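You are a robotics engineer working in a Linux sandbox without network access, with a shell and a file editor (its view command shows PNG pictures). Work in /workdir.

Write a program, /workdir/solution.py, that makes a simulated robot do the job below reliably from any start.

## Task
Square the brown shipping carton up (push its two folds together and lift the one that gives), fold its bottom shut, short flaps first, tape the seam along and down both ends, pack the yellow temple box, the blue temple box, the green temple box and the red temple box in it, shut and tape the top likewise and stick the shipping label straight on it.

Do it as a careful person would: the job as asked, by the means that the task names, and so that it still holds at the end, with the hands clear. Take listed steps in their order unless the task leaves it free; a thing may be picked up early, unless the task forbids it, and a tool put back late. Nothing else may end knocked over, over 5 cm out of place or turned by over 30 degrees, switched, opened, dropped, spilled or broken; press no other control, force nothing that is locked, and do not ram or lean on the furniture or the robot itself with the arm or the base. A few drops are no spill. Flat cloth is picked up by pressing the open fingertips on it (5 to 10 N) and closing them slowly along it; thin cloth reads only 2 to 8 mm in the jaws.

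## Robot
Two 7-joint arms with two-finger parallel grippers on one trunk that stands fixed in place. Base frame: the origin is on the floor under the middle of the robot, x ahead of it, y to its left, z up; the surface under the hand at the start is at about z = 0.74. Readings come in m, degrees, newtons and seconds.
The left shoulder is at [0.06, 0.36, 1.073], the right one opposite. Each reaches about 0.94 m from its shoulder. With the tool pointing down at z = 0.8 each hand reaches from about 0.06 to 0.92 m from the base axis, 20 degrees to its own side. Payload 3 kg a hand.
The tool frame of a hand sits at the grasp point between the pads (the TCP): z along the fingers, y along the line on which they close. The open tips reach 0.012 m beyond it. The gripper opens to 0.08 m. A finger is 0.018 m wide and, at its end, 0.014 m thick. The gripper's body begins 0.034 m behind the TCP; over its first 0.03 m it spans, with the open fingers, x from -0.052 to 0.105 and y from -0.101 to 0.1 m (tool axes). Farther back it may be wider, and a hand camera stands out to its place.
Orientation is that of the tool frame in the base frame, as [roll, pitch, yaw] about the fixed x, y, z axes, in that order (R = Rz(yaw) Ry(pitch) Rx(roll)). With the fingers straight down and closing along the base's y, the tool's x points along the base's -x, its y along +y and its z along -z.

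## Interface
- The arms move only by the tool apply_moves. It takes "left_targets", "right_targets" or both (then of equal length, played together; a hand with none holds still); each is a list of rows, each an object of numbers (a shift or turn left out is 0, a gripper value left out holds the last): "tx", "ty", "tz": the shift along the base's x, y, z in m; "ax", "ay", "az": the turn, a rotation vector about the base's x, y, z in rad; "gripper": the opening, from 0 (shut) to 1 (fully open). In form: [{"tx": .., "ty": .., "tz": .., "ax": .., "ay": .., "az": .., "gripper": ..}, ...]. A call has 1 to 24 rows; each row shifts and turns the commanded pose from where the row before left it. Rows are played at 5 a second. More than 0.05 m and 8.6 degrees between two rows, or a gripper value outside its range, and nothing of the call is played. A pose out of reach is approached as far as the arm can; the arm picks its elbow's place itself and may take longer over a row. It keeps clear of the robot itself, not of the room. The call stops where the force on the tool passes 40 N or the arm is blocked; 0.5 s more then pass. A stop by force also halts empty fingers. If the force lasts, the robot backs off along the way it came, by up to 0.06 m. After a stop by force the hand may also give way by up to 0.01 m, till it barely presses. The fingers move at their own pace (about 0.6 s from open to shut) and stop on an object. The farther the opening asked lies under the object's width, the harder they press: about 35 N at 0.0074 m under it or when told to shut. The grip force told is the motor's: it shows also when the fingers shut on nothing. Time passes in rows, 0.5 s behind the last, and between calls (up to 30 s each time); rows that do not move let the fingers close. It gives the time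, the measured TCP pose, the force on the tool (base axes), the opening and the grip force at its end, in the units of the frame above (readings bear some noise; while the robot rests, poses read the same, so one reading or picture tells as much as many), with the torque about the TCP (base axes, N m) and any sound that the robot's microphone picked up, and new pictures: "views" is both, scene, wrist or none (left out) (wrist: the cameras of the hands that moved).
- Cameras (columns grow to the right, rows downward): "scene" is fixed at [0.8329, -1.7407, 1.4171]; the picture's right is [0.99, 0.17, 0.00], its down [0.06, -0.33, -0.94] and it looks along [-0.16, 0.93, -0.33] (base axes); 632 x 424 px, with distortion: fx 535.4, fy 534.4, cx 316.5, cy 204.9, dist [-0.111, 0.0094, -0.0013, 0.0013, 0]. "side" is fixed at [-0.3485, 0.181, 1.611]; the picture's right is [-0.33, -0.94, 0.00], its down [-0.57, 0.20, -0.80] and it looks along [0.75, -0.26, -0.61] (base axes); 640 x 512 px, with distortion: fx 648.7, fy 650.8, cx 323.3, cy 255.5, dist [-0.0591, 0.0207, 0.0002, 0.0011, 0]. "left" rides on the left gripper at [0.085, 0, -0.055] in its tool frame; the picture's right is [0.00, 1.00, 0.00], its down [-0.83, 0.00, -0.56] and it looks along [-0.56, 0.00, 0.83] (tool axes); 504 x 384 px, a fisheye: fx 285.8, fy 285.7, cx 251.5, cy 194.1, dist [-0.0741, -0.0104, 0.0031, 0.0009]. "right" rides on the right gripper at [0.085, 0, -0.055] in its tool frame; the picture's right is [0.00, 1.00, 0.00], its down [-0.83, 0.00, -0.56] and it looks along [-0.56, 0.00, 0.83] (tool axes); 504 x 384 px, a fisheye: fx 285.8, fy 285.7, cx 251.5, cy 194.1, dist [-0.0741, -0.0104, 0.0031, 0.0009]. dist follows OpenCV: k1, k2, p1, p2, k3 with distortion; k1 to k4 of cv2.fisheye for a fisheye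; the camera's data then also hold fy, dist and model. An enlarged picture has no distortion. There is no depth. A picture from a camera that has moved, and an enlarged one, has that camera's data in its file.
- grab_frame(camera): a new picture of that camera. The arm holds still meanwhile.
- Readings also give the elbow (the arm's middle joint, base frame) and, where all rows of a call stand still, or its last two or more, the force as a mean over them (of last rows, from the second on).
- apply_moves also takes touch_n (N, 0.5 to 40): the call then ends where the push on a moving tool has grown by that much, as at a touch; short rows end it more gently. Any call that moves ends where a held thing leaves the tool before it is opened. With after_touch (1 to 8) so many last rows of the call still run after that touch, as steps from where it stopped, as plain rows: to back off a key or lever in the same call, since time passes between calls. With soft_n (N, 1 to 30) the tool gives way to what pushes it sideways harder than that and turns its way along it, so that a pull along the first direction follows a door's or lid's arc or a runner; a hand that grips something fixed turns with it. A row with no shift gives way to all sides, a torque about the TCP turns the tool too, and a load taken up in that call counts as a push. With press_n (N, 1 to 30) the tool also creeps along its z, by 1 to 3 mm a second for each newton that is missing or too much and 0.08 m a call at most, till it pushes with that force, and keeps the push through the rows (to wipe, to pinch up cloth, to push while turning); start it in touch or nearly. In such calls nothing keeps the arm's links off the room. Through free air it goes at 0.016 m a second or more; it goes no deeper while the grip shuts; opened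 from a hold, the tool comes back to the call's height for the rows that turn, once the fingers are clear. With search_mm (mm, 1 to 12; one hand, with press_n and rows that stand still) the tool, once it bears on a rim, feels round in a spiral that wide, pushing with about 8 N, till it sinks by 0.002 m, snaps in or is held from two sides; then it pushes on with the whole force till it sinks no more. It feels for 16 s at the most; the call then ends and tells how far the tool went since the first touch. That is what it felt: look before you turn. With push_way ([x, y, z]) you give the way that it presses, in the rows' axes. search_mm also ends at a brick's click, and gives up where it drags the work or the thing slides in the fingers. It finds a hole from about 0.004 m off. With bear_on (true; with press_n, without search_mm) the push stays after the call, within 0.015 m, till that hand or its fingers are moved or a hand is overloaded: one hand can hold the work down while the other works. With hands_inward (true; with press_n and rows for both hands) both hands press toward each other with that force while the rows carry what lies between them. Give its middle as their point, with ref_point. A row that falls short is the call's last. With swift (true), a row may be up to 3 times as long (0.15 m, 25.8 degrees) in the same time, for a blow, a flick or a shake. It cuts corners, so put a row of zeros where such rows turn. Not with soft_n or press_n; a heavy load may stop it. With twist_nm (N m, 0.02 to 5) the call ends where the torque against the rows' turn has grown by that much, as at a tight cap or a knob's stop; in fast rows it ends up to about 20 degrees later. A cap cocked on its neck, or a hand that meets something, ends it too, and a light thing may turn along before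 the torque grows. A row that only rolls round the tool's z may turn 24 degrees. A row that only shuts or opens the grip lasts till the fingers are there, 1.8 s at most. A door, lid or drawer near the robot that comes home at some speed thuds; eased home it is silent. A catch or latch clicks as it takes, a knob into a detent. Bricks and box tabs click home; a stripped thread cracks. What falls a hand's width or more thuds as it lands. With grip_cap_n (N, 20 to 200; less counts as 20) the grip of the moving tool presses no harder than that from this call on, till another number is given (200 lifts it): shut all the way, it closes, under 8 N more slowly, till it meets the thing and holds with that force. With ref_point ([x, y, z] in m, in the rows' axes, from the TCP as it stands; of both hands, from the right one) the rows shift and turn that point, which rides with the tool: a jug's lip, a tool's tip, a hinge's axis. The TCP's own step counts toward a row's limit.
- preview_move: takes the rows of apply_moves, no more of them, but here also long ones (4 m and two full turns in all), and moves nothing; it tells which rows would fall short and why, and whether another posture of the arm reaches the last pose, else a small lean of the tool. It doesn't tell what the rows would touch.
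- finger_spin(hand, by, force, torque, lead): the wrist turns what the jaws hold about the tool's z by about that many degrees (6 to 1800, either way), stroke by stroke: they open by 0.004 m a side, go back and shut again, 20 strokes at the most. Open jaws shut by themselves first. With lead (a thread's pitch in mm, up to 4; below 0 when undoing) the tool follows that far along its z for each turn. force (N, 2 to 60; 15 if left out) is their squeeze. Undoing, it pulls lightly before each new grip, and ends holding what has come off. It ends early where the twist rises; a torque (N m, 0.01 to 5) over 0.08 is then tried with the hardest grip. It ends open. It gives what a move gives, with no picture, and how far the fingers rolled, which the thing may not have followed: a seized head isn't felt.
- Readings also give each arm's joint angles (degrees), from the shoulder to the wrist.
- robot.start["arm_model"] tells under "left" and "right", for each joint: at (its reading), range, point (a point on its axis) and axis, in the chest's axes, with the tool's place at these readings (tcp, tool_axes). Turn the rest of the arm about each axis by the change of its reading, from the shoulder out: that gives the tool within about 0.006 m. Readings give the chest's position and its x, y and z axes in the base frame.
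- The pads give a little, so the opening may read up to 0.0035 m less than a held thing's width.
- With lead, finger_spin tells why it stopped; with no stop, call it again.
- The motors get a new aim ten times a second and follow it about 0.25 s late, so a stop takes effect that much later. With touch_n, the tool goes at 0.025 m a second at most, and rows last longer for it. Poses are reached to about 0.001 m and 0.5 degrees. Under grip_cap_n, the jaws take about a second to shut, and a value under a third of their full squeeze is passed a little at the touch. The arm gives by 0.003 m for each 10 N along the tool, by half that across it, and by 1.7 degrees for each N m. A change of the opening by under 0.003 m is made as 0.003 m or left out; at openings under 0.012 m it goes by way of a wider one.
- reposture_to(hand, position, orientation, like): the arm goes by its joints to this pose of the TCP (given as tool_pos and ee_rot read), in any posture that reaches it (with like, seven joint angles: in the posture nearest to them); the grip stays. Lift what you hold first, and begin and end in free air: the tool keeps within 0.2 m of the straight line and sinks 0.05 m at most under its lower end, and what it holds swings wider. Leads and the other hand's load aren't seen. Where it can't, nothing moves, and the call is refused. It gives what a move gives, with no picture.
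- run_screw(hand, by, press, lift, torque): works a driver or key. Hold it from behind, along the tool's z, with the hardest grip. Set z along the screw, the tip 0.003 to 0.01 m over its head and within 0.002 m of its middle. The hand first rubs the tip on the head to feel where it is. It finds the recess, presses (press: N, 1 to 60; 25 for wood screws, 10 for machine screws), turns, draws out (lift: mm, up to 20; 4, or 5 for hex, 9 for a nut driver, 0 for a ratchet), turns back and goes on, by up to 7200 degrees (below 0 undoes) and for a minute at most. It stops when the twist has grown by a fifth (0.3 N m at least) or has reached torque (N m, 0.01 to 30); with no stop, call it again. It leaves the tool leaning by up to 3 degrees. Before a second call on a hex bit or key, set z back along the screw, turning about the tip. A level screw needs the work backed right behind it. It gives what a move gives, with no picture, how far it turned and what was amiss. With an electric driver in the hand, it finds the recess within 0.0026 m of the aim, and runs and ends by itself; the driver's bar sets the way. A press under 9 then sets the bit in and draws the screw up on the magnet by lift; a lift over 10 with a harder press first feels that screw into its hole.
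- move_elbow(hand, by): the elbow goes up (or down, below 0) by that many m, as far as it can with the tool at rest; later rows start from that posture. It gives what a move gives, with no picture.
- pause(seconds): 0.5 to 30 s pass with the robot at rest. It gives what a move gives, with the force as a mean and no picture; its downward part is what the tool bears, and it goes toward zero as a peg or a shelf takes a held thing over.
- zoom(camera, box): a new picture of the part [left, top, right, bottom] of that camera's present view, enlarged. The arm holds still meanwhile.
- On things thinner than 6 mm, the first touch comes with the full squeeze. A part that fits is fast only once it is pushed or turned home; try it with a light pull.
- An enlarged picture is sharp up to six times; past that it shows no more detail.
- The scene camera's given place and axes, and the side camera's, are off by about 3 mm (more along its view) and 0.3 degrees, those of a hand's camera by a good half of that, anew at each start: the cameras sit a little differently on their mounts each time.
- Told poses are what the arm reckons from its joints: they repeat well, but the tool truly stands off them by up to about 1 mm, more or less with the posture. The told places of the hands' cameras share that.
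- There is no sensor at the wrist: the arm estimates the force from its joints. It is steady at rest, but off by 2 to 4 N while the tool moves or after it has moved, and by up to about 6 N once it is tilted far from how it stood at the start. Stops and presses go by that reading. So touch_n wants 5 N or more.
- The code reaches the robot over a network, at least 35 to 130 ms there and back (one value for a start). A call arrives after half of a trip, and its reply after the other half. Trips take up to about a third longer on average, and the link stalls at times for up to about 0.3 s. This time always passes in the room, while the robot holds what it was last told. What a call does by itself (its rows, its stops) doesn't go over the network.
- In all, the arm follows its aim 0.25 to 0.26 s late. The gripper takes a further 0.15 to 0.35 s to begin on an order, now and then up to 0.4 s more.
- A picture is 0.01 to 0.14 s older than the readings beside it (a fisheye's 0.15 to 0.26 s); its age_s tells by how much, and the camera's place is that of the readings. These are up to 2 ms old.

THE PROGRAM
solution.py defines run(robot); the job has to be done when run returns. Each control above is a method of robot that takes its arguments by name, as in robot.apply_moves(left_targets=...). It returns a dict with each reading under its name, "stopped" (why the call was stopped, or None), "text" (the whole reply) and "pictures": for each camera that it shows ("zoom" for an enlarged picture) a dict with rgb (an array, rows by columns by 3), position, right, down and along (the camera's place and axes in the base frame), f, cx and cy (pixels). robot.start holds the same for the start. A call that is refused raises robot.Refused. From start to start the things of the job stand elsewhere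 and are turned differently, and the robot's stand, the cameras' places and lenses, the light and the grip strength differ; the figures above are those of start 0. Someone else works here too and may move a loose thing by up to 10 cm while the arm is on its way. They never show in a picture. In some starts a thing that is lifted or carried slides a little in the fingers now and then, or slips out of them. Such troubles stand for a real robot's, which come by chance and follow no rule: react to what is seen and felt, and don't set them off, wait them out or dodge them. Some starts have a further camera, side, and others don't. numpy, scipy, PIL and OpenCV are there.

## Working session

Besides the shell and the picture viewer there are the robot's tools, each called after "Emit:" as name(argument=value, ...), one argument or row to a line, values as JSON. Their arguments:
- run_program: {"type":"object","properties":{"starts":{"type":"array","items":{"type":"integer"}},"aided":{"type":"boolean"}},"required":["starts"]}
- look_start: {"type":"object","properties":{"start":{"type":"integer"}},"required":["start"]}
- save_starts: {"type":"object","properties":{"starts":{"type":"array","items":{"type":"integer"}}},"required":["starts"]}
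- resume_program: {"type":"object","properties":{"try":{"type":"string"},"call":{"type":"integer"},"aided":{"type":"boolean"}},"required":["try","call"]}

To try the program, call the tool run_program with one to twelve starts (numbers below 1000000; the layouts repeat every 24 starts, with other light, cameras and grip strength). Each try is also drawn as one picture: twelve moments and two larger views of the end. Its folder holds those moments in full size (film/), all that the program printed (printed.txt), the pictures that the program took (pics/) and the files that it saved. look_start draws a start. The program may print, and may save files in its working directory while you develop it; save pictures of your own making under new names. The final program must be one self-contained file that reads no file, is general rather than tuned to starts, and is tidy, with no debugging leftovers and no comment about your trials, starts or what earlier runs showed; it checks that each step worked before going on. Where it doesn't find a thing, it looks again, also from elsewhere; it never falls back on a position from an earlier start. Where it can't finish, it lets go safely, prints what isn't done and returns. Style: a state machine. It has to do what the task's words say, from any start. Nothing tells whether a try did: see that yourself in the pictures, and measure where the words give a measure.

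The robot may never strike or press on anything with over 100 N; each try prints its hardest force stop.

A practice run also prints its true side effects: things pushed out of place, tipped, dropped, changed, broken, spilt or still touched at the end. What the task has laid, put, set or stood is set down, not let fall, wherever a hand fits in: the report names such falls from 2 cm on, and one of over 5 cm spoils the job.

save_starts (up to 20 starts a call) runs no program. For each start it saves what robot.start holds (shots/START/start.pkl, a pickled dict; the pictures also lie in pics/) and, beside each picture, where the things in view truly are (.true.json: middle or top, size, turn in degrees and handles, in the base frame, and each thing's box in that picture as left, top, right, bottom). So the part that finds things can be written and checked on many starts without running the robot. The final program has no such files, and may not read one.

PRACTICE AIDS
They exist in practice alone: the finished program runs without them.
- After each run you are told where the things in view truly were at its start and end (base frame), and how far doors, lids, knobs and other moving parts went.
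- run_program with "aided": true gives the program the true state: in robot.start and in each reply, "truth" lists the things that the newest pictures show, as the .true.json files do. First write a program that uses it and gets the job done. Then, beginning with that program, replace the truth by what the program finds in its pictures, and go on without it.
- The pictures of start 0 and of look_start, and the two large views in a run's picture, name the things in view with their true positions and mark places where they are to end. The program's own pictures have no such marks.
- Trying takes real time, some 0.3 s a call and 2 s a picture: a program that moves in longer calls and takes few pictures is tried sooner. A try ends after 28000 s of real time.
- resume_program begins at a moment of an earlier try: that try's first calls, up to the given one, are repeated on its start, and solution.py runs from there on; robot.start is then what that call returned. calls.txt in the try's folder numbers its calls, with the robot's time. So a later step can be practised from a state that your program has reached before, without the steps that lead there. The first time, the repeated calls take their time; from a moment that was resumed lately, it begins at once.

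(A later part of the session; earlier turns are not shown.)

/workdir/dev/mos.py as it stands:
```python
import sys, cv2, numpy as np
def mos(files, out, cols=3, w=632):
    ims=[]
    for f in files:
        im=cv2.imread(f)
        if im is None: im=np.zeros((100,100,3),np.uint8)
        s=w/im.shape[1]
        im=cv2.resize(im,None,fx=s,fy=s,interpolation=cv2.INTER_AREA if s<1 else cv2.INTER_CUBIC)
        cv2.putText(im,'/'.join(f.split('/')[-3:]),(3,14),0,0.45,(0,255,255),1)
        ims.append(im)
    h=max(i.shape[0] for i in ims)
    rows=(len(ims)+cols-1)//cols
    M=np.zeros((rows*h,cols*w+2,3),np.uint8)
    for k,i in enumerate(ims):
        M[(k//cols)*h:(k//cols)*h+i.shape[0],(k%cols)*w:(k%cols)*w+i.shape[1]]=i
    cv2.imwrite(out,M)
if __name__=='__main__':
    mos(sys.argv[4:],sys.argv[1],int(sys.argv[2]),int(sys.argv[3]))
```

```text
truly, parts that move: brown shipping carton left bottom flap turns from 90 (shut) to 0 (open) degrees: 0 at the start, 0 to 132.2 on the way, 89.7 at the end; brown shipping carton front bottom flap turns from 90 (shut) to 0 (open) degrees: 0 at the start, -1.4 to 90.3 on the way, 90 at the end; brown shipping carton left wall turns from 90 (shut) to 0 (open) degrees: 2 at the start, 2 to 131.9 on the way, 87.8 at the end; brown shipping carton back bottom flap turns from 90 (shut) to 0 (open) degrees: 0 at the start, -5.2 to 90.3 on the way, 90 at the end; brown shipping carton left top flap turns from 90 (shut) to 0 (open) degrees: 0 at the start, -0.8 to 131.5 on the way, 89.9 at the end; brown shipping carton right bottom flap turns from 90 (shut) to 0 (open) degrees: -0 at the start, -0 to 131.5 on the way, 89.7 at the end; brown shipping carton back wall turns from 90 (shut) to 0 (open) degrees: 178 at the start, 48.1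 to 178 on the way, 92.2 at the end; brown shipping carton front top flap turns from 90 (shut) to 0 (open) degrees: 0 at the start, -6.7 to 90.4 on the way, 90.1 at the end
The carton is packed, taped and labelled.

start 210: the program ran to its end; ended at 1199 s after 576 calls; force stops 0; side effects: none; picture: runs/108_start210/film.png
truly, at the start (base frame, m): brown shipping carton middle [0.645, -0.168, 0.742], turned -45.0 degrees; yellow temple box middle [0.449, -0.107, 0.757], turned 76.0 degrees; brown shipping carton inside top [0.613, -0.2, 0.828], turned -45.0 degrees; blue temple box middle [0.401, -0.038, 0.757], turned 43.0 degrees; green temple box middle [0.583, 0.025, 0.757], turned 37.0 degrees; red temple box middle [0.465, 0.081, 0.757], turned 47.0 degrees; shipping label middle [0.634, 0.139, 0.815], turned -45.0 degrees; brown shipping carton front bottom flap middle [0.578, -0.235, 0.742], turned to 0.0 degrees (shut 90.0, open 0.0); label feeder middle [0.653, 0.158, 0.777], turned -45.0 degrees; brown shipping carton left bottom flap middle [0.556, -0.207, 0.749], turned to 0.0 degrees (shut 90.0, open 0.0); brown shipping carton back bottom flap middle [0.699, -0.355, 0.752], turned to 0.0 degrees (shut 90.0, open 0.0); brown shipping carton left wall middle [0.62, -0.144, 0.749], turned to 2.0 degrees (shut 90.0, open 0.0); brown shipping carton back wall middle [0.765, -0.289, 0.752], turned to 178.0 degrees (shut 90.0, open 0.0); brown shipping carton right bottom flap middle [0.726, -0.377, 0.745], turned to -0.0 degrees (shut 90.0, open 0.0); brown shipping carton right wall middle [0.79, -0.314, 0.745], turned to 2.0 degrees (shut 90.0, open 0.0); brown shipping carton left top flap middle [0.684, -0.08, 0.749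], turned to 0.0 degrees (shut 90.0, open 0.0)
truly, at the end (base frame, m): brown shipping carton middle [0.696, -0.179, 0.792], turned -60.0 degrees; yellow temple box middle [0.586, -0.135, 0.764], turned 35.0 degrees; brown shipping carton inside top [0.621, -0.223, 0.748], turned -60.0 degrees; blue temple box middle [0.684, -0.3, 0.764], turned 29.0 degrees; green temple box middle [0.609, -0.17, 0.764], turned -145.0 degrees; red temple box middle [0.644, -0.229, 0.762], turned 31.0 degrees; shipping label middle [0.669, -0.217, 0.845], turned 27.0 degrees; brown shipping carton back top flap middle [0.587, -0.25, 0.843], turned to 89.9 degrees (shut 90.0, open 0.0); brown shipping carton right top flap middle [0.661, -0.295, 0.839], turned to 89.8 degrees (shut 90.0, open 0.0); brown shipping carton back wall middle [0.55, -0.272, 0.792], turned to 92.3 degrees (shut 90.0, open 0.0); brown shipping carton right wall middle [0.684, -0.331, 0.792], turned to 87.7 degrees (shut 90.0, open 0.0); brown shipping carton front top flap middle [0.659, -0.201, 0.843], turned to 90.1 degrees (shut 90.0, open 0.0)
truly, parts that move: brown shipping carton front bottom flap turns from 90 (shut) to 0 (open) degrees: 0 at the start, -1.3 to 90.3 on the way, 90 at the end; brown shipping carton left bottom flap turns from 90 (shut) to 0 (open) degrees: 0 at the start, 0 to 131 on the way, 89.7 at the end; brown shipping carton back bottom flap turns from 90 (shut) to 0 (open) degrees: 0 at the start, -4.8 to 90.3 on the way, 90 at the end; brown shipping carton left wall turns from 90 (shut) to 0 (open) degrees: 2 at the start, 2 to 131.3 on the way, 87.7 at the end; brown shipping carton back wall turns from 90 (shut) to 0 (open) degrees: 178 at the start, 48.7 to 178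 on the way, 92.3 at the end; brown shipping carton right bottom flap turns from 90 (shut) to 0 (open) degrees: -0 at the start, -0 to 130.9 on the way, 89.7 at the end; brown shipping carton right wall turns from 90 (shut) to 0 (open) degrees: 2 at the start, 2 to 131.3 on the way, 87.7 at the end; brown shipping carton left top flap turns from 90 (shut) to 0 (open) degrees: 0 at the start, -0.8 to 131.4 on the way, 89.8 at the end
take_gun: stopped in row 6 (right hand): the held thing left the tool; the commanded pose is now the measured one
place_box: the hand does not pass between the flaps
pick_box: the green box is not in the jaws
press_label: the label does not lie on the carton
The carton is packed, taped and labelled.

start 211: the program ran to its end; ended at 1071 s after 521 calls; force stops 0; side effects: none; picture: runs/108_start211/film.png
truly, at the start (base frame, m): brown shipping carton middle [0.645, -0.168, 0.742], turned -45.0 degrees; yellow temple box middle [0.457, -0.094, 0.757], turned 47.0 degrees; brown shipping carton inside top [0.613, -0.2, 0.828], turned -45.0 degrees; blue temple box middle [0.366, -0.04, 0.757], turned -133.0 degrees; green temple box middle [0.564, 0.012, 0.757], turned 46.0 degrees; red temple box middle [0.477, 0.099, 0.757], turned -122.0 degrees; shipping label middle [0.634, 0.139, 0.815], turned -45.0 degrees; brown shipping carton left bottom flap middle [0.556, -0.207, 0.749], turned to 0.0 degrees (shut 90.0, open 0.0); brown shipping carton front bottom flap middle [0.578, -0.235, 0.742], turned to 0.0 degrees (shut 90.0, open 0.0); brown shipping carton left wall middle [0.62, -0.144, 0.749], turned to 2.0 degrees (shut 90.0, open 0.0); label feeder middle [0.653, 0.158, 0.777], turned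 -45.0 degrees; brown shipping carton back bottom flap middle [0.699, -0.355, 0.752], turned to 0.0 degrees (shut 90.0, open 0.0); brown shipping carton left top flap middle [0.684, -0.08, 0.749], turned to 0.0 degrees (shut 90.0, open 0.0); brown shipping carton front top flap middle [0.711, -0.102, 0.742], turned to 0.0 degrees (shut 90.0, open 0.0); brown shipping carton back wall middle [0.765, -0.289, 0.752], turned to 178.0 degrees (shut 90.0, open 0.0); brown shipping carton right bottom flap middle [0.726, -0.377, 0.745], turned to -0.0 degrees (shut 90.0, open 0.0)
truly, at the end (base frame, m): brown shipping carton middle [0.698, -0.179, 0.792], turned -60.0 degrees; yellow temple box middle [0.584, -0.137, 0.764], turned 35.0 degrees; brown shipping carton inside top [0.623, -0.223, 0.748], turned -60.0 degrees; blue temple box middle [0.681, -0.3, 0.764], turned -154.0 degrees; green temple box middle [0.61, -0.17, 0.764], turned 35.0 degrees; red temple box middle [0.644, -0.23, 0.762], turned -150.0 degrees; shipping label middle [0.669, -0.219, 0.845], turned 30.0 degrees; brown shipping carton back top flap middle [0.589, -0.251, 0.843], turned to 90.0 degrees (shut 90.0, open 0.0); brown shipping carton right top flap middle [0.663, -0.295, 0.839], turned to 89.9 degrees (shut 90.0, open 0.0); brown shipping carton back wall middle [0.552, -0.272, 0.792], turned to 92.3 degrees (shut 90.0, open 0.0); brown shipping carton right wall middle [0.686, -0.331, 0.792], turned to 87.7 degrees (shut 90.0, open 0.0); brown shipping carton front top flap middle [0.661, -0.201, 0.843], turned to 90.2 degrees (shut 90.0, open 0.0)
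truly, parts that move: brown shipping carton left bottom flap turns from 90 (shut) to 0 (open) degrees: 0 at the start, -0.2 to 128.4 on the way, 89.7 at the end; brown shipping carton front bottom flap turns from 90 (shut) to 0 (open) degrees: 0 at the start, -1.5 to 90.3 on the way, 90 at the end; brown shipping carton left wall turns from 90 (shut) to 0 (open) degrees: 2 at the start, 2 to 130.7 on the way, 87.7 at the end; brown shipping carton back bottom flap turns from 90 (shut) to 0 (open) degrees: 0 at the start, -5 to 90.3 on the way, 90 at the end; brown shipping carton left top flap turns from 90 (shut) to 0 (open) degrees: 0 at the start, -0.8 to 131.4 on the way, 89.9 at the end; brown shipping carton front top flap turns from 90 (shut) to 0 (open) degrees: 0 at the start, -5.5 to 90.3 on the way, 90.2 at the end; brown shipping carton back wall turns from 90 (shut) to 0 (open) degrees: 178 at the start, 49.3 to 178 on the way, 92.3 at the end; brown shipping carton right bottom flap turns from 90 (shut) to 0 (open) degrees: -0 at the start, -0 to 130.3 on the way, 89.7 at the end
take_label: a finger meets the feeder
The carton is packed, taped and labelled.

start 212: the program ran to its end; ended at 1096 s after 545 calls; force stops 0; side effects: none; picture: runs/108_start212/film.png
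truly, at the start (base frame, m): brown shipping carton middle [0.624, -0.3, 0.742], turned -30.0 degrees; yellow temple box middle [0.453, -0.145, 0.757], turned -146.0 degrees; brown shipping carton inside top [0.602, -0.339, 0.828], turned -30.0 degrees; blue temple box middle [0.495, 0.017, 0.757], turned 143.0 degrees; green temple box middle [0.58, -0.048, 0.757], turned 44.0 degrees; red temple box middle [0.378, -0.081, 0.757], turned -138.0 degrees; shipping label middle [0.618, 0.087, 0.815], turned -30.0 degrees; label feeder middle [0.63, 0.11, 0.777], turned -30.0 degrees; brown shipping carton left bottom flap middle [0.549, -0.361, 0.749], turned to 0.0 degrees (shut 90.0, open 0.0); brown shipping carton front bottom flap middle [0.578, -0.382, 0.742], turned to 0.0 degrees (shut 90.0, open 0.0); brown shipping carton left wall middle [0.594, -0.283, 0.749], turned to 2.0 degrees (shut 90.0, open 0.0); brown shipping carton left top flap middle [0.639, -0.205, 0.749], turned to 0.0 degrees (shut 90.0, open 0.0); brown shipping carton front top flap middle [0.671, -0.219, 0.742], turned to 0.0 degrees (shut 90.0, open 0.0); brown shipping carton back bottom flap middle [0.725, -0.466, 0.752], turned to 0.0 degrees (shut 90.0, open 0.0); carton leaflet middle [0.853, -0.114, 0.888], turned -49.0 degrees; brown shipping carton back wall middle [0.772, -0.385, 0.752], turned to 178.0 degrees (shut 90.0, open 0.0)
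truly, at the end (base frame, m): brown shipping carton middle [0.662, -0.213, 0.792], turned -59.0 degrees; yellow temple box middle [0.549, -0.171, 0.764], turned -145.0 degrees; brown shipping carton inside top [0.587, -0.257, 0.748], turned -59.0 degrees; blue temple box middle [0.648, -0.333, 0.764], turned -152.0 degrees; green temple box middle [0.574, -0.205, 0.764], turned 35.0 degrees; red temple box middle [0.612, -0.266, 0.762], turned -147.0 degrees; shipping label middle [0.636, -0.249, 0.845], turned 32.0 degrees; brown shipping carton right top flap middle [0.628, -0.328, 0.839], turned to 89.9 degrees (shut 90.0, open 0.0); brown shipping carton back top flap middle [0.553, -0.284, 0.843], turned to 90.0 degrees (shut 90.0, open 0.0); brown shipping carton back wall middle [0.516, -0.306, 0.792], turned to 92.0 degrees (shut 90.0, open 0.0); brown shipping carton right wall middle [0.651, -0.364, 0.792], turned to 88.0 degrees (shut 90.0, open 0.0); brown shipping carton front top flap middle [0.625, -0.235, 0.843], turned to 90.2 degrees (shut 90.0, open 0.0); brown shipping carton left top flap middle [0.55, -0.191, 0.839], turned to 89.9 degrees (shut 90.0, open 0.0); brown shipping carton right bottom flap middle [0.628, -0.328, 0.745], turned to 89.7 degrees (shut 90.0, open 0.0); brown shipping carton back bottom flap middle [0.553, -0.284, 0.742], turned to 90.0 degrees (shut 90.0, open 0.0)
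truly, parts that move: brown shipping carton left bottom flap turns from 90 (shut) to 0 (open) degrees: 0 at the start, 0 to 129.6 on the way, 89.7 at the end; brown shipping carton front bottom flap turns from 90 (shut) to 0 (open) degrees: 0 at the start, -1.4 to 90.3 on the way, 90 at the end; brown shipping carton left wall turns from 90 (shut) to 0 (open) degrees: 2 at the start, 2 to 132.6 on the way, 88 at the end; brown shipping carton left top flap turns from 90 (shut) to 0 (open) degrees: 0 at the start, -0.3 to 131.4 on the way, 89.9 at the end; brown shipping carton front top flap turns from 90 (shut) to 0 (open) degrees: 0 at the start, -6.5 to 90.3 on the way, 90.2 at the end; brown shipping carton back bottom flap turns from 90 (shut) to 0 (open) degrees: 0 at the start, -5.1 to 90.3 on the way, 90 at the end; brown shipping carton back wall turns from 90 (shut) to 0 (open) degrees: 178 at the start, 47.4 to 178 on the way, 92 at the end; brown shipping carton right wall turns from 90 (shut) to 0 (open) degrees: 2 at the start, 2 to 132.6 on the way, 88 at the end
pick_box: stopped in row 4 (right hand): the held thing left the tool; the commanded pose is now the measured one
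pick_box: stopped in row 4 (right hand): the held thing left the tool; the commanded pose is now the measured one
The carton is packed, taped and labelled.

start 213: the program ran to its end; ended at 1161 s after 578 calls; force stops 0; side effects: none; picture: runs/108_start213/film.png
truly, at the start (base frame, m): brown shipping carton middle [0.645, -0.168, 0.742], turned -45.0 degrees; yellow temple box middle [0.457, -0.094, 0.757], turned 47.0 degrees; brown shipping carton inside top [0.613, -0.2, 0.828], turned -45.0 degrees; blue temple box middle [0.395, -0.018, 0.757], turned 134.0 degrees; green temple box middle [0.572, -0.018, 0.757], turned 57.0 degrees; red temple box middle [0.47, 0.049, 0.757], turned -51.0 degrees; shipping label middle [0.634, 0.139, 0.815], turned -45.0 degrees; label feeder middle [0.653, 0.158, 0.777], turned -45.0 degrees; brown shipping carton left bottom flap middle [0.556, -0.207, 0.749], turned to 0.0 degrees (shut 90.0, open 0.0); brown shipping carton front bottom flap middle [0.578, -0.235, 0.742], turned to 0.0 degrees (shut 90.0, open 0.0); brown shipping carton left wall middle [0.62, -0.144, 0.749], turned to 2.0 degrees (shut 90.0, open 0.0); brown shipping carton back bottom flap middle [0.699, -0.355, 0.752], turned to 0.0 degrees (shut 90.0, open 0.0); brown shipping carton left top flap middle [0.684, -0.08, 0.749], turned to 0.0 degrees (shut 90.0, open 0.0); brown shipping carton back wall middle [0.765, -0.289, 0.752], turned to 178.0 degrees (shut 90.0, open 0.0); brown shipping carton right bottom flap middle [0.726, -0.377, 0.745], turned to -0.0 degrees (shut 90.0, open 0.0); brown shipping carton front top flap middle [0.711, -0.102, 0.742], turned to 0.0 degrees (shut 90.0, open 0.0)
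truly, at the end (base frame, m): brown shipping carton middle [0.697, -0.178, 0.792], turned -60.0 degrees; yellow temple box middle [0.58, -0.143, 0.768], turned 44.0 degrees; brown shipping carton inside top [0.622, -0.221, 0.748], turned -60.0 degrees; blue temple box middle [0.673, -0.298, 0.764], turned 23.0 degrees; green temple box middle [0.606, -0.171, 0.764], turned 44.0 degrees; red temple box middle [0.642, -0.227, 0.762], turned -151.0 degrees; shipping label middle [0.671, -0.216, 0.845], turned 30.0 degrees; brown shipping carton back top flap middle [0.587, -0.248, 0.843], turned to 90.0 degrees (shut 90.0, open 0.0); brown shipping carton right top flap middle [0.661, -0.293, 0.839], turned to 89.9 degrees (shut 90.0, open 0.0); brown shipping carton back wall middle [0.549, -0.27, 0.792], turned to 92.3 degrees (shut 90.0, open 0.0); brown shipping carton right wall middle [0.684, -0.33, 0.792], turned to 87.7 degrees (shut 90.0, open 0.0); brown shipping carton front top flap middle [0.659, -0.199, 0.843], turned to 90.2 degrees (shut 90.0, open 0.0)
truly, parts that move: brown shipping carton left bottom flap turns from 90 (shut) to 0 (open) degrees: 0 at the start, -0.2 to 133.3 on the way, 89.7 at the end; brown shipping carton front bottom flap turns from 90 (shut) to 0 (open) degrees: 0 at the start, -1.4 to 90.3 on the way, 90 at the end; brown shipping carton left wall turns from 90 (shut) to 0 (open) degrees: 2 at the start, 2 to 132 on the way, 87.7 at the end; brown shipping carton back bottom flap turns from 90 (shut) to 0 (open) degrees: 0 at the start, -5.1 to 90.3 on the way, 90 at the end; brown shipping carton left top flap turns from 90 (shut) to 0 (open) degrees: 0 at the start, -0.5 to 129.3 on the way, 89.9 at the end; brown shipping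 carton back wall turns from 90 (shut) to 0 (open) degrees: 178 at the start, 48 to 178 on the way, 92.3 at the end; brown shipping carton right bottom flap turns from 90 (shut) to 0 (open) degrees: -0 at the start, -0 to 128.7 on the way, 89.7 at the end; brown shipping carton front top flap turns from 90 (shut) to 0 (open) degrees: 0 at the start, -5.6 to 90.3 on the way, 90.2 at the end
shift_box: stopped in row 3 (right hand): the held thing left the tool; the commanded pose is now the measured one
place_box: stopped in row 8 (right hand): the held thing left the tool; the commanded pose is now the measured one
pick_box: stopped in row 4 (right hand): the held thing left the tool; the commanded pose is now the measured one
The carton is packed, taped and labelled.

start 214: the program ran to its end; ended at 1032 s after 511 calls; force stops 0; side effects: none; picture: runs/108_start214/film.png
truly, at the start (base frame, m): brown shipping carton middle [0.603, -0.212, 0.742], turned -47.0 degrees; yellow temple box middle [0.454, -0.101, 0.757], turned 38.0 degrees; brown shipping carton inside top [0.571, -0.242, 0.828], turned -47.0 degrees; blue temple box middle [0.399, -0.018, 0.757], turned 40.0 degrees; green temple box middle [0.547, 0.002, 0.757], turned -154.0 degrees; red temple box middle [0.52, 0.086, 0.757], turned -131.0 degrees; shipping label middle [0.638, 0.157, 0.815], turned -31.0 degrees; label feeder middle [0.651, 0.179, 0.777], turned -31.0 degrees; brown shipping carton back bottom flap middle [0.652, -0.4, 0.752], turned to 0.0 degrees (shut 90.0, open 0.0); brown shipping carton front bottom flap middle [0.535, -0.276, 0.742], turned to 0.0 degrees (shut 90.0, open 0.0); brown shipping carton left bottom flap middle [0.514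, -0.248, 0.749], turned to 0.0 degrees (shut 90.0, open 0.0); brown shipping carton back wall middle [0.72, -0.335, 0.752], turned to 178.0 degrees (shut 90.0, open 0.0); brown shipping carton left wall middle [0.579, -0.186, 0.749], turned to 2.0 degrees (shut 90.0, open 0.0); brown shipping carton right bottom flap middle [0.679, -0.422, 0.745], turned to -0.0 degrees (shut 90.0, open 0.0); brown shipping carton right wall middle [0.744, -0.361, 0.745], turned to 2.0 degrees (shut 90.0, open 0.0); brown shipping carton back top flap middle [0.788, -0.27, 0.752], turned to 0.0 degrees (shut 90.0, open 0.0)
truly, at the end (base frame, m): brown shipping carton middle [0.693, -0.181, 0.792], turned -59.0 degrees; yellow temple box middle [0.581, -0.137, 0.764], turned 34.0 degrees; brown shipping carton inside top [0.619, -0.226, 0.748], turned -59.0 degrees; blue temple box middle [0.683, -0.302, 0.764], turned 31.0 degrees; green temple box middle [0.605, -0.172, 0.764], turned -146.0 degrees; red temple box middle [0.643, -0.231, 0.762], turned 32.0 degrees; shipping label middle [0.668, -0.22, 0.845], turned 33.0 degrees; brown shipping carton back top flap middle [0.585, -0.254, 0.843], turned to 90.0 degrees (shut 90.0, open 0.0); brown shipping carton right top flap middle [0.66, -0.297, 0.839], turned to 89.9 degrees (shut 90.0, open 0.0); brown shipping carton back wall middle [0.548, -0.277, 0.792], turned to 92.1 degrees (shut 90.0, open 0.0); brown shipping carton right wall middle [0.684, -0.333, 0.792], turned to 87.9 degrees (shut 90.0, open 0.0); brown shipping carton front top flap middle [0.656, -0.204, 0.843], turned to 90.2 degrees (shut 90.0, open 0.0); brown shipping carton left top flap middle [0.581, -0.161, 0.839], turned to 89.9 degrees (shut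 90.0, open 0.0)
truly, parts that move: brown shipping carton back bottom flap turns from 90 (shut) to 0 (open) degrees: 0 at the start, -5.4 to 90.3 on the way, 90 at the end; brown shipping carton front bottom flap turns from 90 (shut) to 0 (open) degrees: 0 at the start, -1 to 90.3 on the way, 90 at the end; brown shipping carton left bottom flap turns from 90 (shut) to 0 (open) degrees: 0 at the start, -0.6 to 131.1 on the way, 89.7 at the end; brown shipping carton back wall turns from 90 (shut) to 0 (open) degrees: 178 at the start, 47.9 to 178 on the way, 92.1 at the end; brown shipping carton left wall turns from 90 (shut) to 0 (open) degrees: 2 at the start, 2 to 132.1 on the way, 87.9 at the end; brown shipping carton right bottom flap turns from 90 (shut) to 0 (open) degrees: -0 at the start, -0.9 to 130.3 on the way, 89.7 at the end; brown shipping carton right wall turns from 90 (shut) to 0 (open) degrees: 2 at the start, 2 to 132.1 on the way, 87.9 at the end; brown shipping carton back top flap turns from 90 (shut) to 0 (open) degrees: 0 at the start, -0.7 to 90.3 on the way, 90 at the end
The carton is packed, taped and labelled.

start 215: the program ran to its end; ended at 1143 s after 548 calls; force stops 0; side effects: none; picture: runs/108_start215/film.png
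truly, at the start (base frame, m): brown shipping carton middle [0.563, -0.256, 0.742], turned -31.0 degrees; yellow temple box middle [0.42, -0.16, 0.757], turned 46.0 degrees; brown shipping carton inside top [0.54, -0.294, 0.828], turned -31.0 degrees; blue temple box middle [0.346, -0.053, 0.757], turned 41.0 degrees; green temple box middle [0.529, -0.051, 0.757], turned 49.0 degrees; red temple box middle [0.47, 0.061, 0.757], turned -21.0 degrees; shipping label middle [0.571, 0.098, 0.815], turned -46.0 degrees; label feeder middle [0.59, 0.116, 0.777], turned -46.0 degrees; brown shipping carton left bottom flap middle [0.487, -0.315, 0.749], turned to 0.0 degrees (shut 90.0, open 0.0); brown shipping carton front bottom flap middle [0.515, -0.336, 0.742], turned to 0.0 degrees (shut 90.0, open 0.0); brown shipping carton left wall middle [0.533, -0.238, 0.749], turned to 2.0 degrees (shut 90.0, open 0.0); brown shipping carton back bottom flap middle [0.66, -0.424, 0.752], turned to 0.0 degrees (shut 90.0, open 0.0); carton leaflet middle [0.82, -0.088, 0.888], turned -45.0 degrees; brown shipping carton left top flap middle [0.58, -0.161, 0.749], turned to 0.0 degrees (shut 90.0, open 0.0); brown shipping carton back wall middle [0.709, -0.344, 0.752], turned to 178.0 degrees (shut 90.0, open 0.0); brown shipping carton right bottom flap middle [0.692, -0.439, 0.745], turned to -0.0 degrees (shut 90.0, open 0.0)
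truly, at the end (base frame, m): brown shipping carton middle [0.661, -0.215, 0.792], turned -59.0 degrees; yellow temple box middle [0.545, -0.176, 0.764], turned 36.0 degrees; brown shipping carton inside top [0.586, -0.259, 0.748], turned -59.0 degrees; blue temple box middle [0.646, -0.335, 0.764], turned 28.0 degrees; green temple box middle [0.572, -0.208, 0.764], turned 36.0 degrees; red temple box middle [0.608, -0.265, 0.762], turned 31.0 degrees; shipping label middle [0.632, -0.25, 0.845], turned 32.0 degrees; brown shipping carton right top flap middle [0.627, -0.33, 0.839], turned to 89.9 degrees (shut 90.0, open 0.0); brown shipping carton back top flap middle [0.552, -0.287, 0.843], turned to 90.0 degrees (shut 90.0, open 0.0); brown shipping carton back wall middle [0.515, -0.31, 0.792], turned to 92.2 degrees (shut 90.0, open 0.0); brown shipping carton right wall middle [0.651, -0.366, 0.792], turned to 87.8 degrees (shut 90.0, open 0.0); brown shipping carton front top flap middle [0.624, -0.237, 0.843], turned to 90.1 degrees (shut 90.0, open 0.0); brown shipping carton left top flap middle [0.549, -0.194, 0.839], turned to 89.9 degrees (shut 90.0, open 0.0); brown shipping carton right bottom flap middle [0.627, -0.33, 0.745], turned to 89.7 degrees (shut 90.0, open 0.0); brown shipping carton back bottom flap middle [0.552, -0.287, 0.742], turned to 90.0 degrees (shut 90.0, open 0.0)
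truly, parts that move: brown shipping carton left bottom flap turns from 90 (shut) to 0 (open) degrees: 0 at the start, -0.2 to 130.6 on the way, 89.7 at the end; brown shipping carton front bottom flap turns from 90 (shut) to 0 (open) degrees: 0 at the start, -1.4 to 90.3 on the way, 90 at the end; brown shipping carton left wall turns from 90 (shut) to 0 (open) degrees: 2 at the start, 2 to 132.6 on the way, 87.8 at the end; brown shipping carton back bottom flap turns from 90 (shut) to 0 (open) degrees: 0 at the start, -5.5 to 90.3 on the way, 90 at the end; brown shipping carton left top flap turns from 90 (shut) to 0 (open) degrees: 0 at the start, -0.6 to 131.5 on the way, 89.9 at the end; brown shipping carton back wall turns from 90 (shut) to 0 (open) degrees: 178 at the start, 47.4 to 178 on the way, 92.2 at the end; brown shipping carton right bottom flap turns from 90 (shut) to 0 (open) degrees: -0 at the start, -0 to 130.3 on the way, 89.7 at the end; brown shipping carton right wall turns from 90 (shut) to 0 (open) degrees: 2 at the start, 2 to 132.6 on the way, 87.8 at the end
pick_box: a finger meets something at the blue box
The carton is packed, taped and labelled.
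```

View /workdir/runs/108_start210/film.png

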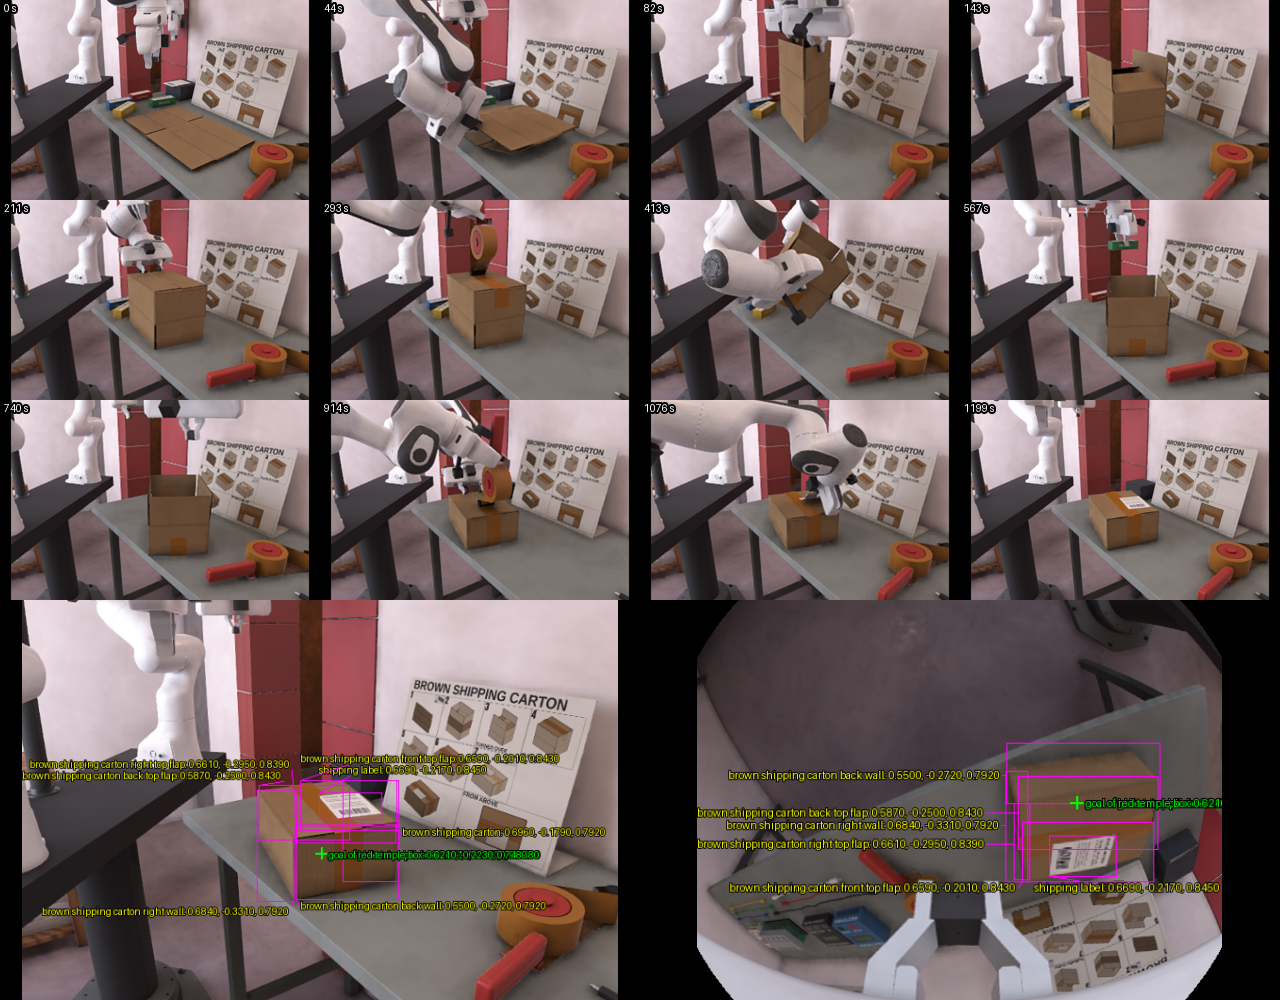

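```bash
cd /workdir; ls runs/108_start210/pics | tail -24 | tr '\n' ' '; echo; tail -75 runs/108_start210/calls.txt | cut -c1-150
```

```text
555_right.json 555_right.png 558_right.json 558_right.png 564_right.json 564_right.png 567_left.json 567_left.png 568_right.json 568_right.png 571_right.json 571_right.png 585_left.json 585_left.png 597_right.json 597_right.png 602_left.json 602_left.png 606_left.json 606_left.png 618_right.json 618_right.png 633_right.json 633_right.png 
502 1016.9 s apply_moves
503 1017.0 s grab_frame
504 1019.7 s apply_moves
505 1021.4 s apply_moves
506 1024.2 s apply_moves
507 1025.8 s apply_moves
508 1027.8 s apply_moves
509 1027.9 s grab_frame
510 1031.2 s reposture_to
511 1033.4 s apply_moves
512 1033.5 s grab_frame
513 1033.6 s grab_frame
514 1038.7 s reposture_to
515 1041.9 s apply_moves
516 1042.0 s grab_frame
517 1044.3 s apply_moves
518 1047.4 s reposture_to
519 1049.2 s apply_moves
520 1050.6 s apply_moves
521 1052.2 s apply_moves
522 1053.6 s apply_moves
523 1054.8 s apply_moves
524 1056.0 s apply_moves
525 1057.2 s apply_moves
526 1060.3 s apply_moves
527 1062.0 s apply_moves
528 1066.6 s reposture_to
529 1069.8 s apply_moves
530 1069.8 s grab_frame
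531 1075.6 s apply_moves
532 1077.4 s apply_moves
533 1081.8 s apply_moves
534 1083.9 s apply_moves
535 1085.3 s apply_moves
536 1087.7 s apply_moves
537 1089.8 s apply_moves
538 1093.2 s apply_moves
539 1098.3 s reposture_to
540 1101.9 s apply_moves
541 1102.0 s grab_frame
542 1104.5 s apply_moves
543 1105.6 s reposture_to
544 1107.6 s reposture_to
545 1110.4 s apply_moves
546 1110.5 s grab_frame
547 1112.9 s apply_moves
548 1117.5 s reposture_to
549 1120.8 s apply_moves
550 1120.9 s grab_frame
551 1126.6 s apply_moves
552 1128.4 s apply_moves
553 1132.0 s apply_moves
554 1134.0 s apply_moves
555 1135.4 s apply_moves
556 1137.9 s apply_moves
557 1139.4 s apply_moves
558 1143.0 s apply_moves
559 1147.3 s reposture_to
560 1150.9 s apply_moves
561 1151.0 s grab_frame
562 1153.9 s apply_moves
563 1156.3 s apply_moves
564 1157.9 s apply_moves
565 1163.3 s apply_moves
566 1168.3 s apply_moves
567 1170.1 s apply_moves
568 1175.5 s apply_moves
569 1180.7 s apply_moves
570 1182.5 s apply_moves
571 1187.8 s apply_moves
572 1192.8 s apply_moves
573 1194.0 s apply_moves
574 1195.6 s apply_moves
575 1195.7 s grab_frame
576 1199.0 s reposture_to
```

```bash
cd /workdir; P=runs/108_start210/pics; python3 dev/mos.py /tmp/m.png 3 504 $P/585_left.png $P/597_right.png $P/602_left.png $P/606_left.png $P/618_right.png $P/633_right.png; ls runs/108_start210/film
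```

```text
00_0s.png
01_44s.png
02_82s.png
03_143s.png
04_211s.png
05_293s.png
06_413s.png
07_567s.png
08_740s.png
09_914s.png
10_1076s.png
11_1199s.png
```

View /tmp/m.png

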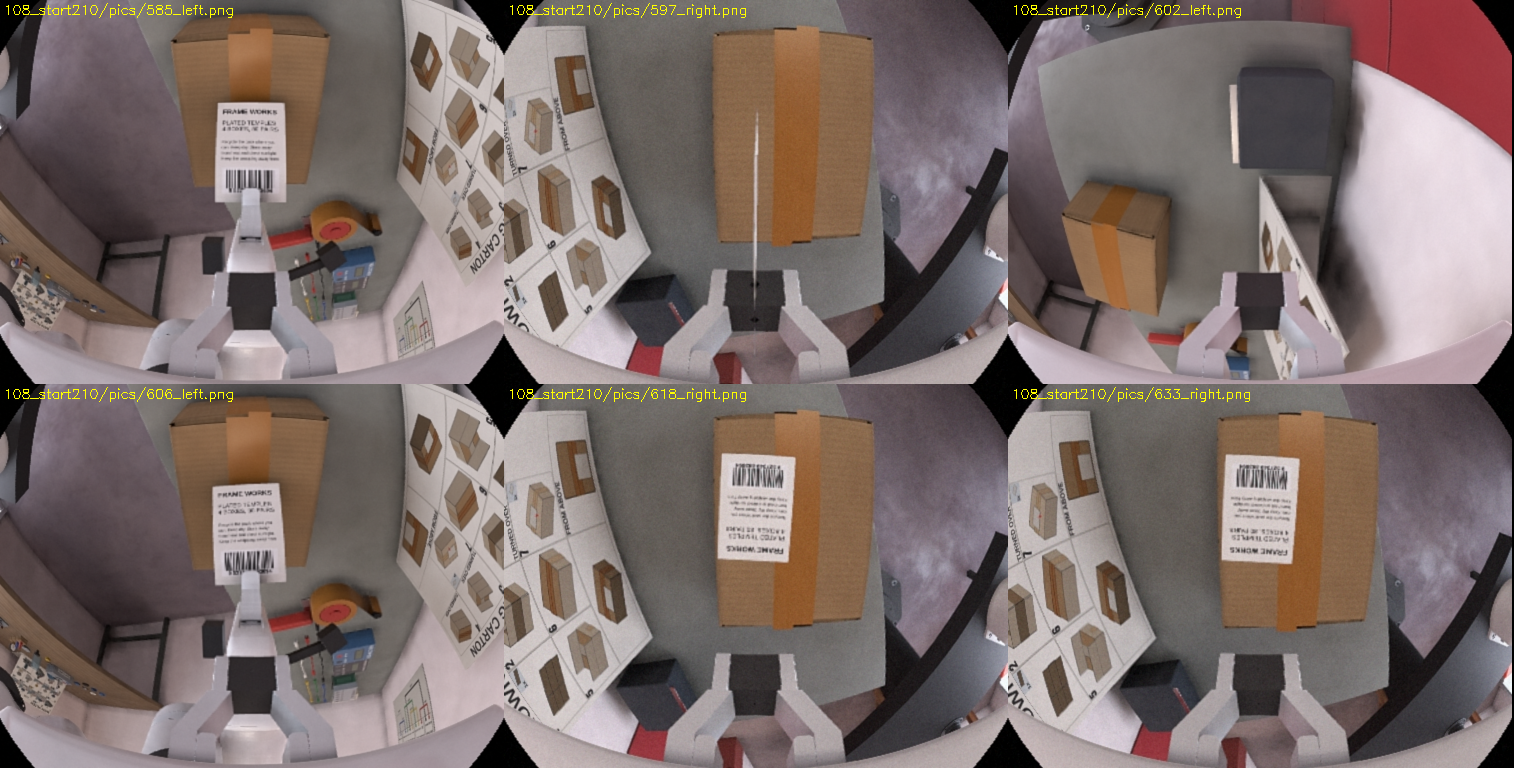

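```bash
cd /workdir; ls runs/108_start213/pics | grep png | tr '\n' ' '; echo; ls runs/108_start211/pics | grep png | tail -14 | tr '\n' ' '; cat runs/108_start211/printed.txt
```

```text
000_left.png 000_right.png 000_scene.png 000_side.png 002_right.png 003_left.png 006_left.png 007_right.png 022_left.png 023_right.png 043_left.png 044_right.png 046_left.png 062_left.png 063_right.png 077_left.png 078_right.png 090_left.png 091_right.png 108_right.png 110_right.png 117_right.png 120_right.png 124_right.png 132_right.png 180_right.png 200_right.png 210_left.png 211_right.png 213_left.png 215_left.png 216_right.png 238_left.png 239_right.png 244_right.png 246_right.png 248_right.png 258_right.png 260_right.png 262_right.png 275_right.png 277_right.png 280_right.png 290_right.png 292_right.png 294_right.png 307_right.png 309_right.png 311_right.png 319_right.png 335_right.png 337_right.png 339_right.png 347_right.png 362_right.png 365_right.png 367_right.png 374_right.png 390_right.png 392_right.png 394_right.png 403_right.png 405_right.png 407_right.png 414_right.png 424_right.png 426_left.png 427_right.png 446_left.png 447_right.png 458_left.png 459_right.png 469_left.png 470_right.png 484_right.png 486_right.png 489_right.png 493_right.png 500_right.png 547_right.png 567_right.png 577_left.png 578_right.png 580_right.png 586_right.png 589_left.png 590_right.png 593_right.png 608_left.png 619_right.png 634_right.png 
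500_left.png 501_right.png 503_right.png 510_right.png 513_left.png 514_right.png 517_right.png 527_left.png 531_left.png 532_right.png 536_right.png 550_left.png 562_right.png 577_right.png take_label: a finger meets the feeder
The carton is packed, taped and labelled.
```

```bash
cd /workdir; P=runs/108_start213/pics; Q=runs/108_start211/pics; python3 dev/mos.py /tmp/m.png 3 504 $P/258_right.png $P/275_right.png $P/290_right.png $P/307_right.png $P/424_right.png $P/634_right.png $Q/517_right.png $Q/527_left.png $Q/536_right.png; tail -62 runs/108_start211/calls.txt | head -30 | tr '\n' ';'
```

```text
460 915.9 s grab_frame;461 920.8 s reposture_to;462 924.1 s apply_moves;463 924.2 s grab_frame;464 927.2 s apply_moves;465 930.3 s reposture_to;466 932.9 s apply_moves;467 934.3 s apply_moves;468 936.2 s apply_moves;469 939.8 s apply_moves;470 940.8 s reposture_to;471 944.6 s reposture_to;472 947.3 s apply_moves;473 947.4 s grab_frame;474 950.0 s apply_moves;475 950.8 s reposture_to;476 953.7 s apply_moves;477 953.8 s grab_frame;478 953.9 s grab_frame;479 958.9 s reposture_to;480 962.1 s apply_moves;481 962.2 s grab_frame;482 965.2 s apply_moves;483 968.3 s reposture_to;484 970.1 s apply_moves;485 971.6 s apply_moves;486 973.2 s apply_moves;487 974.6 s apply_moves;488 975.6 s apply_moves;489 976.8 s apply_moves;
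```

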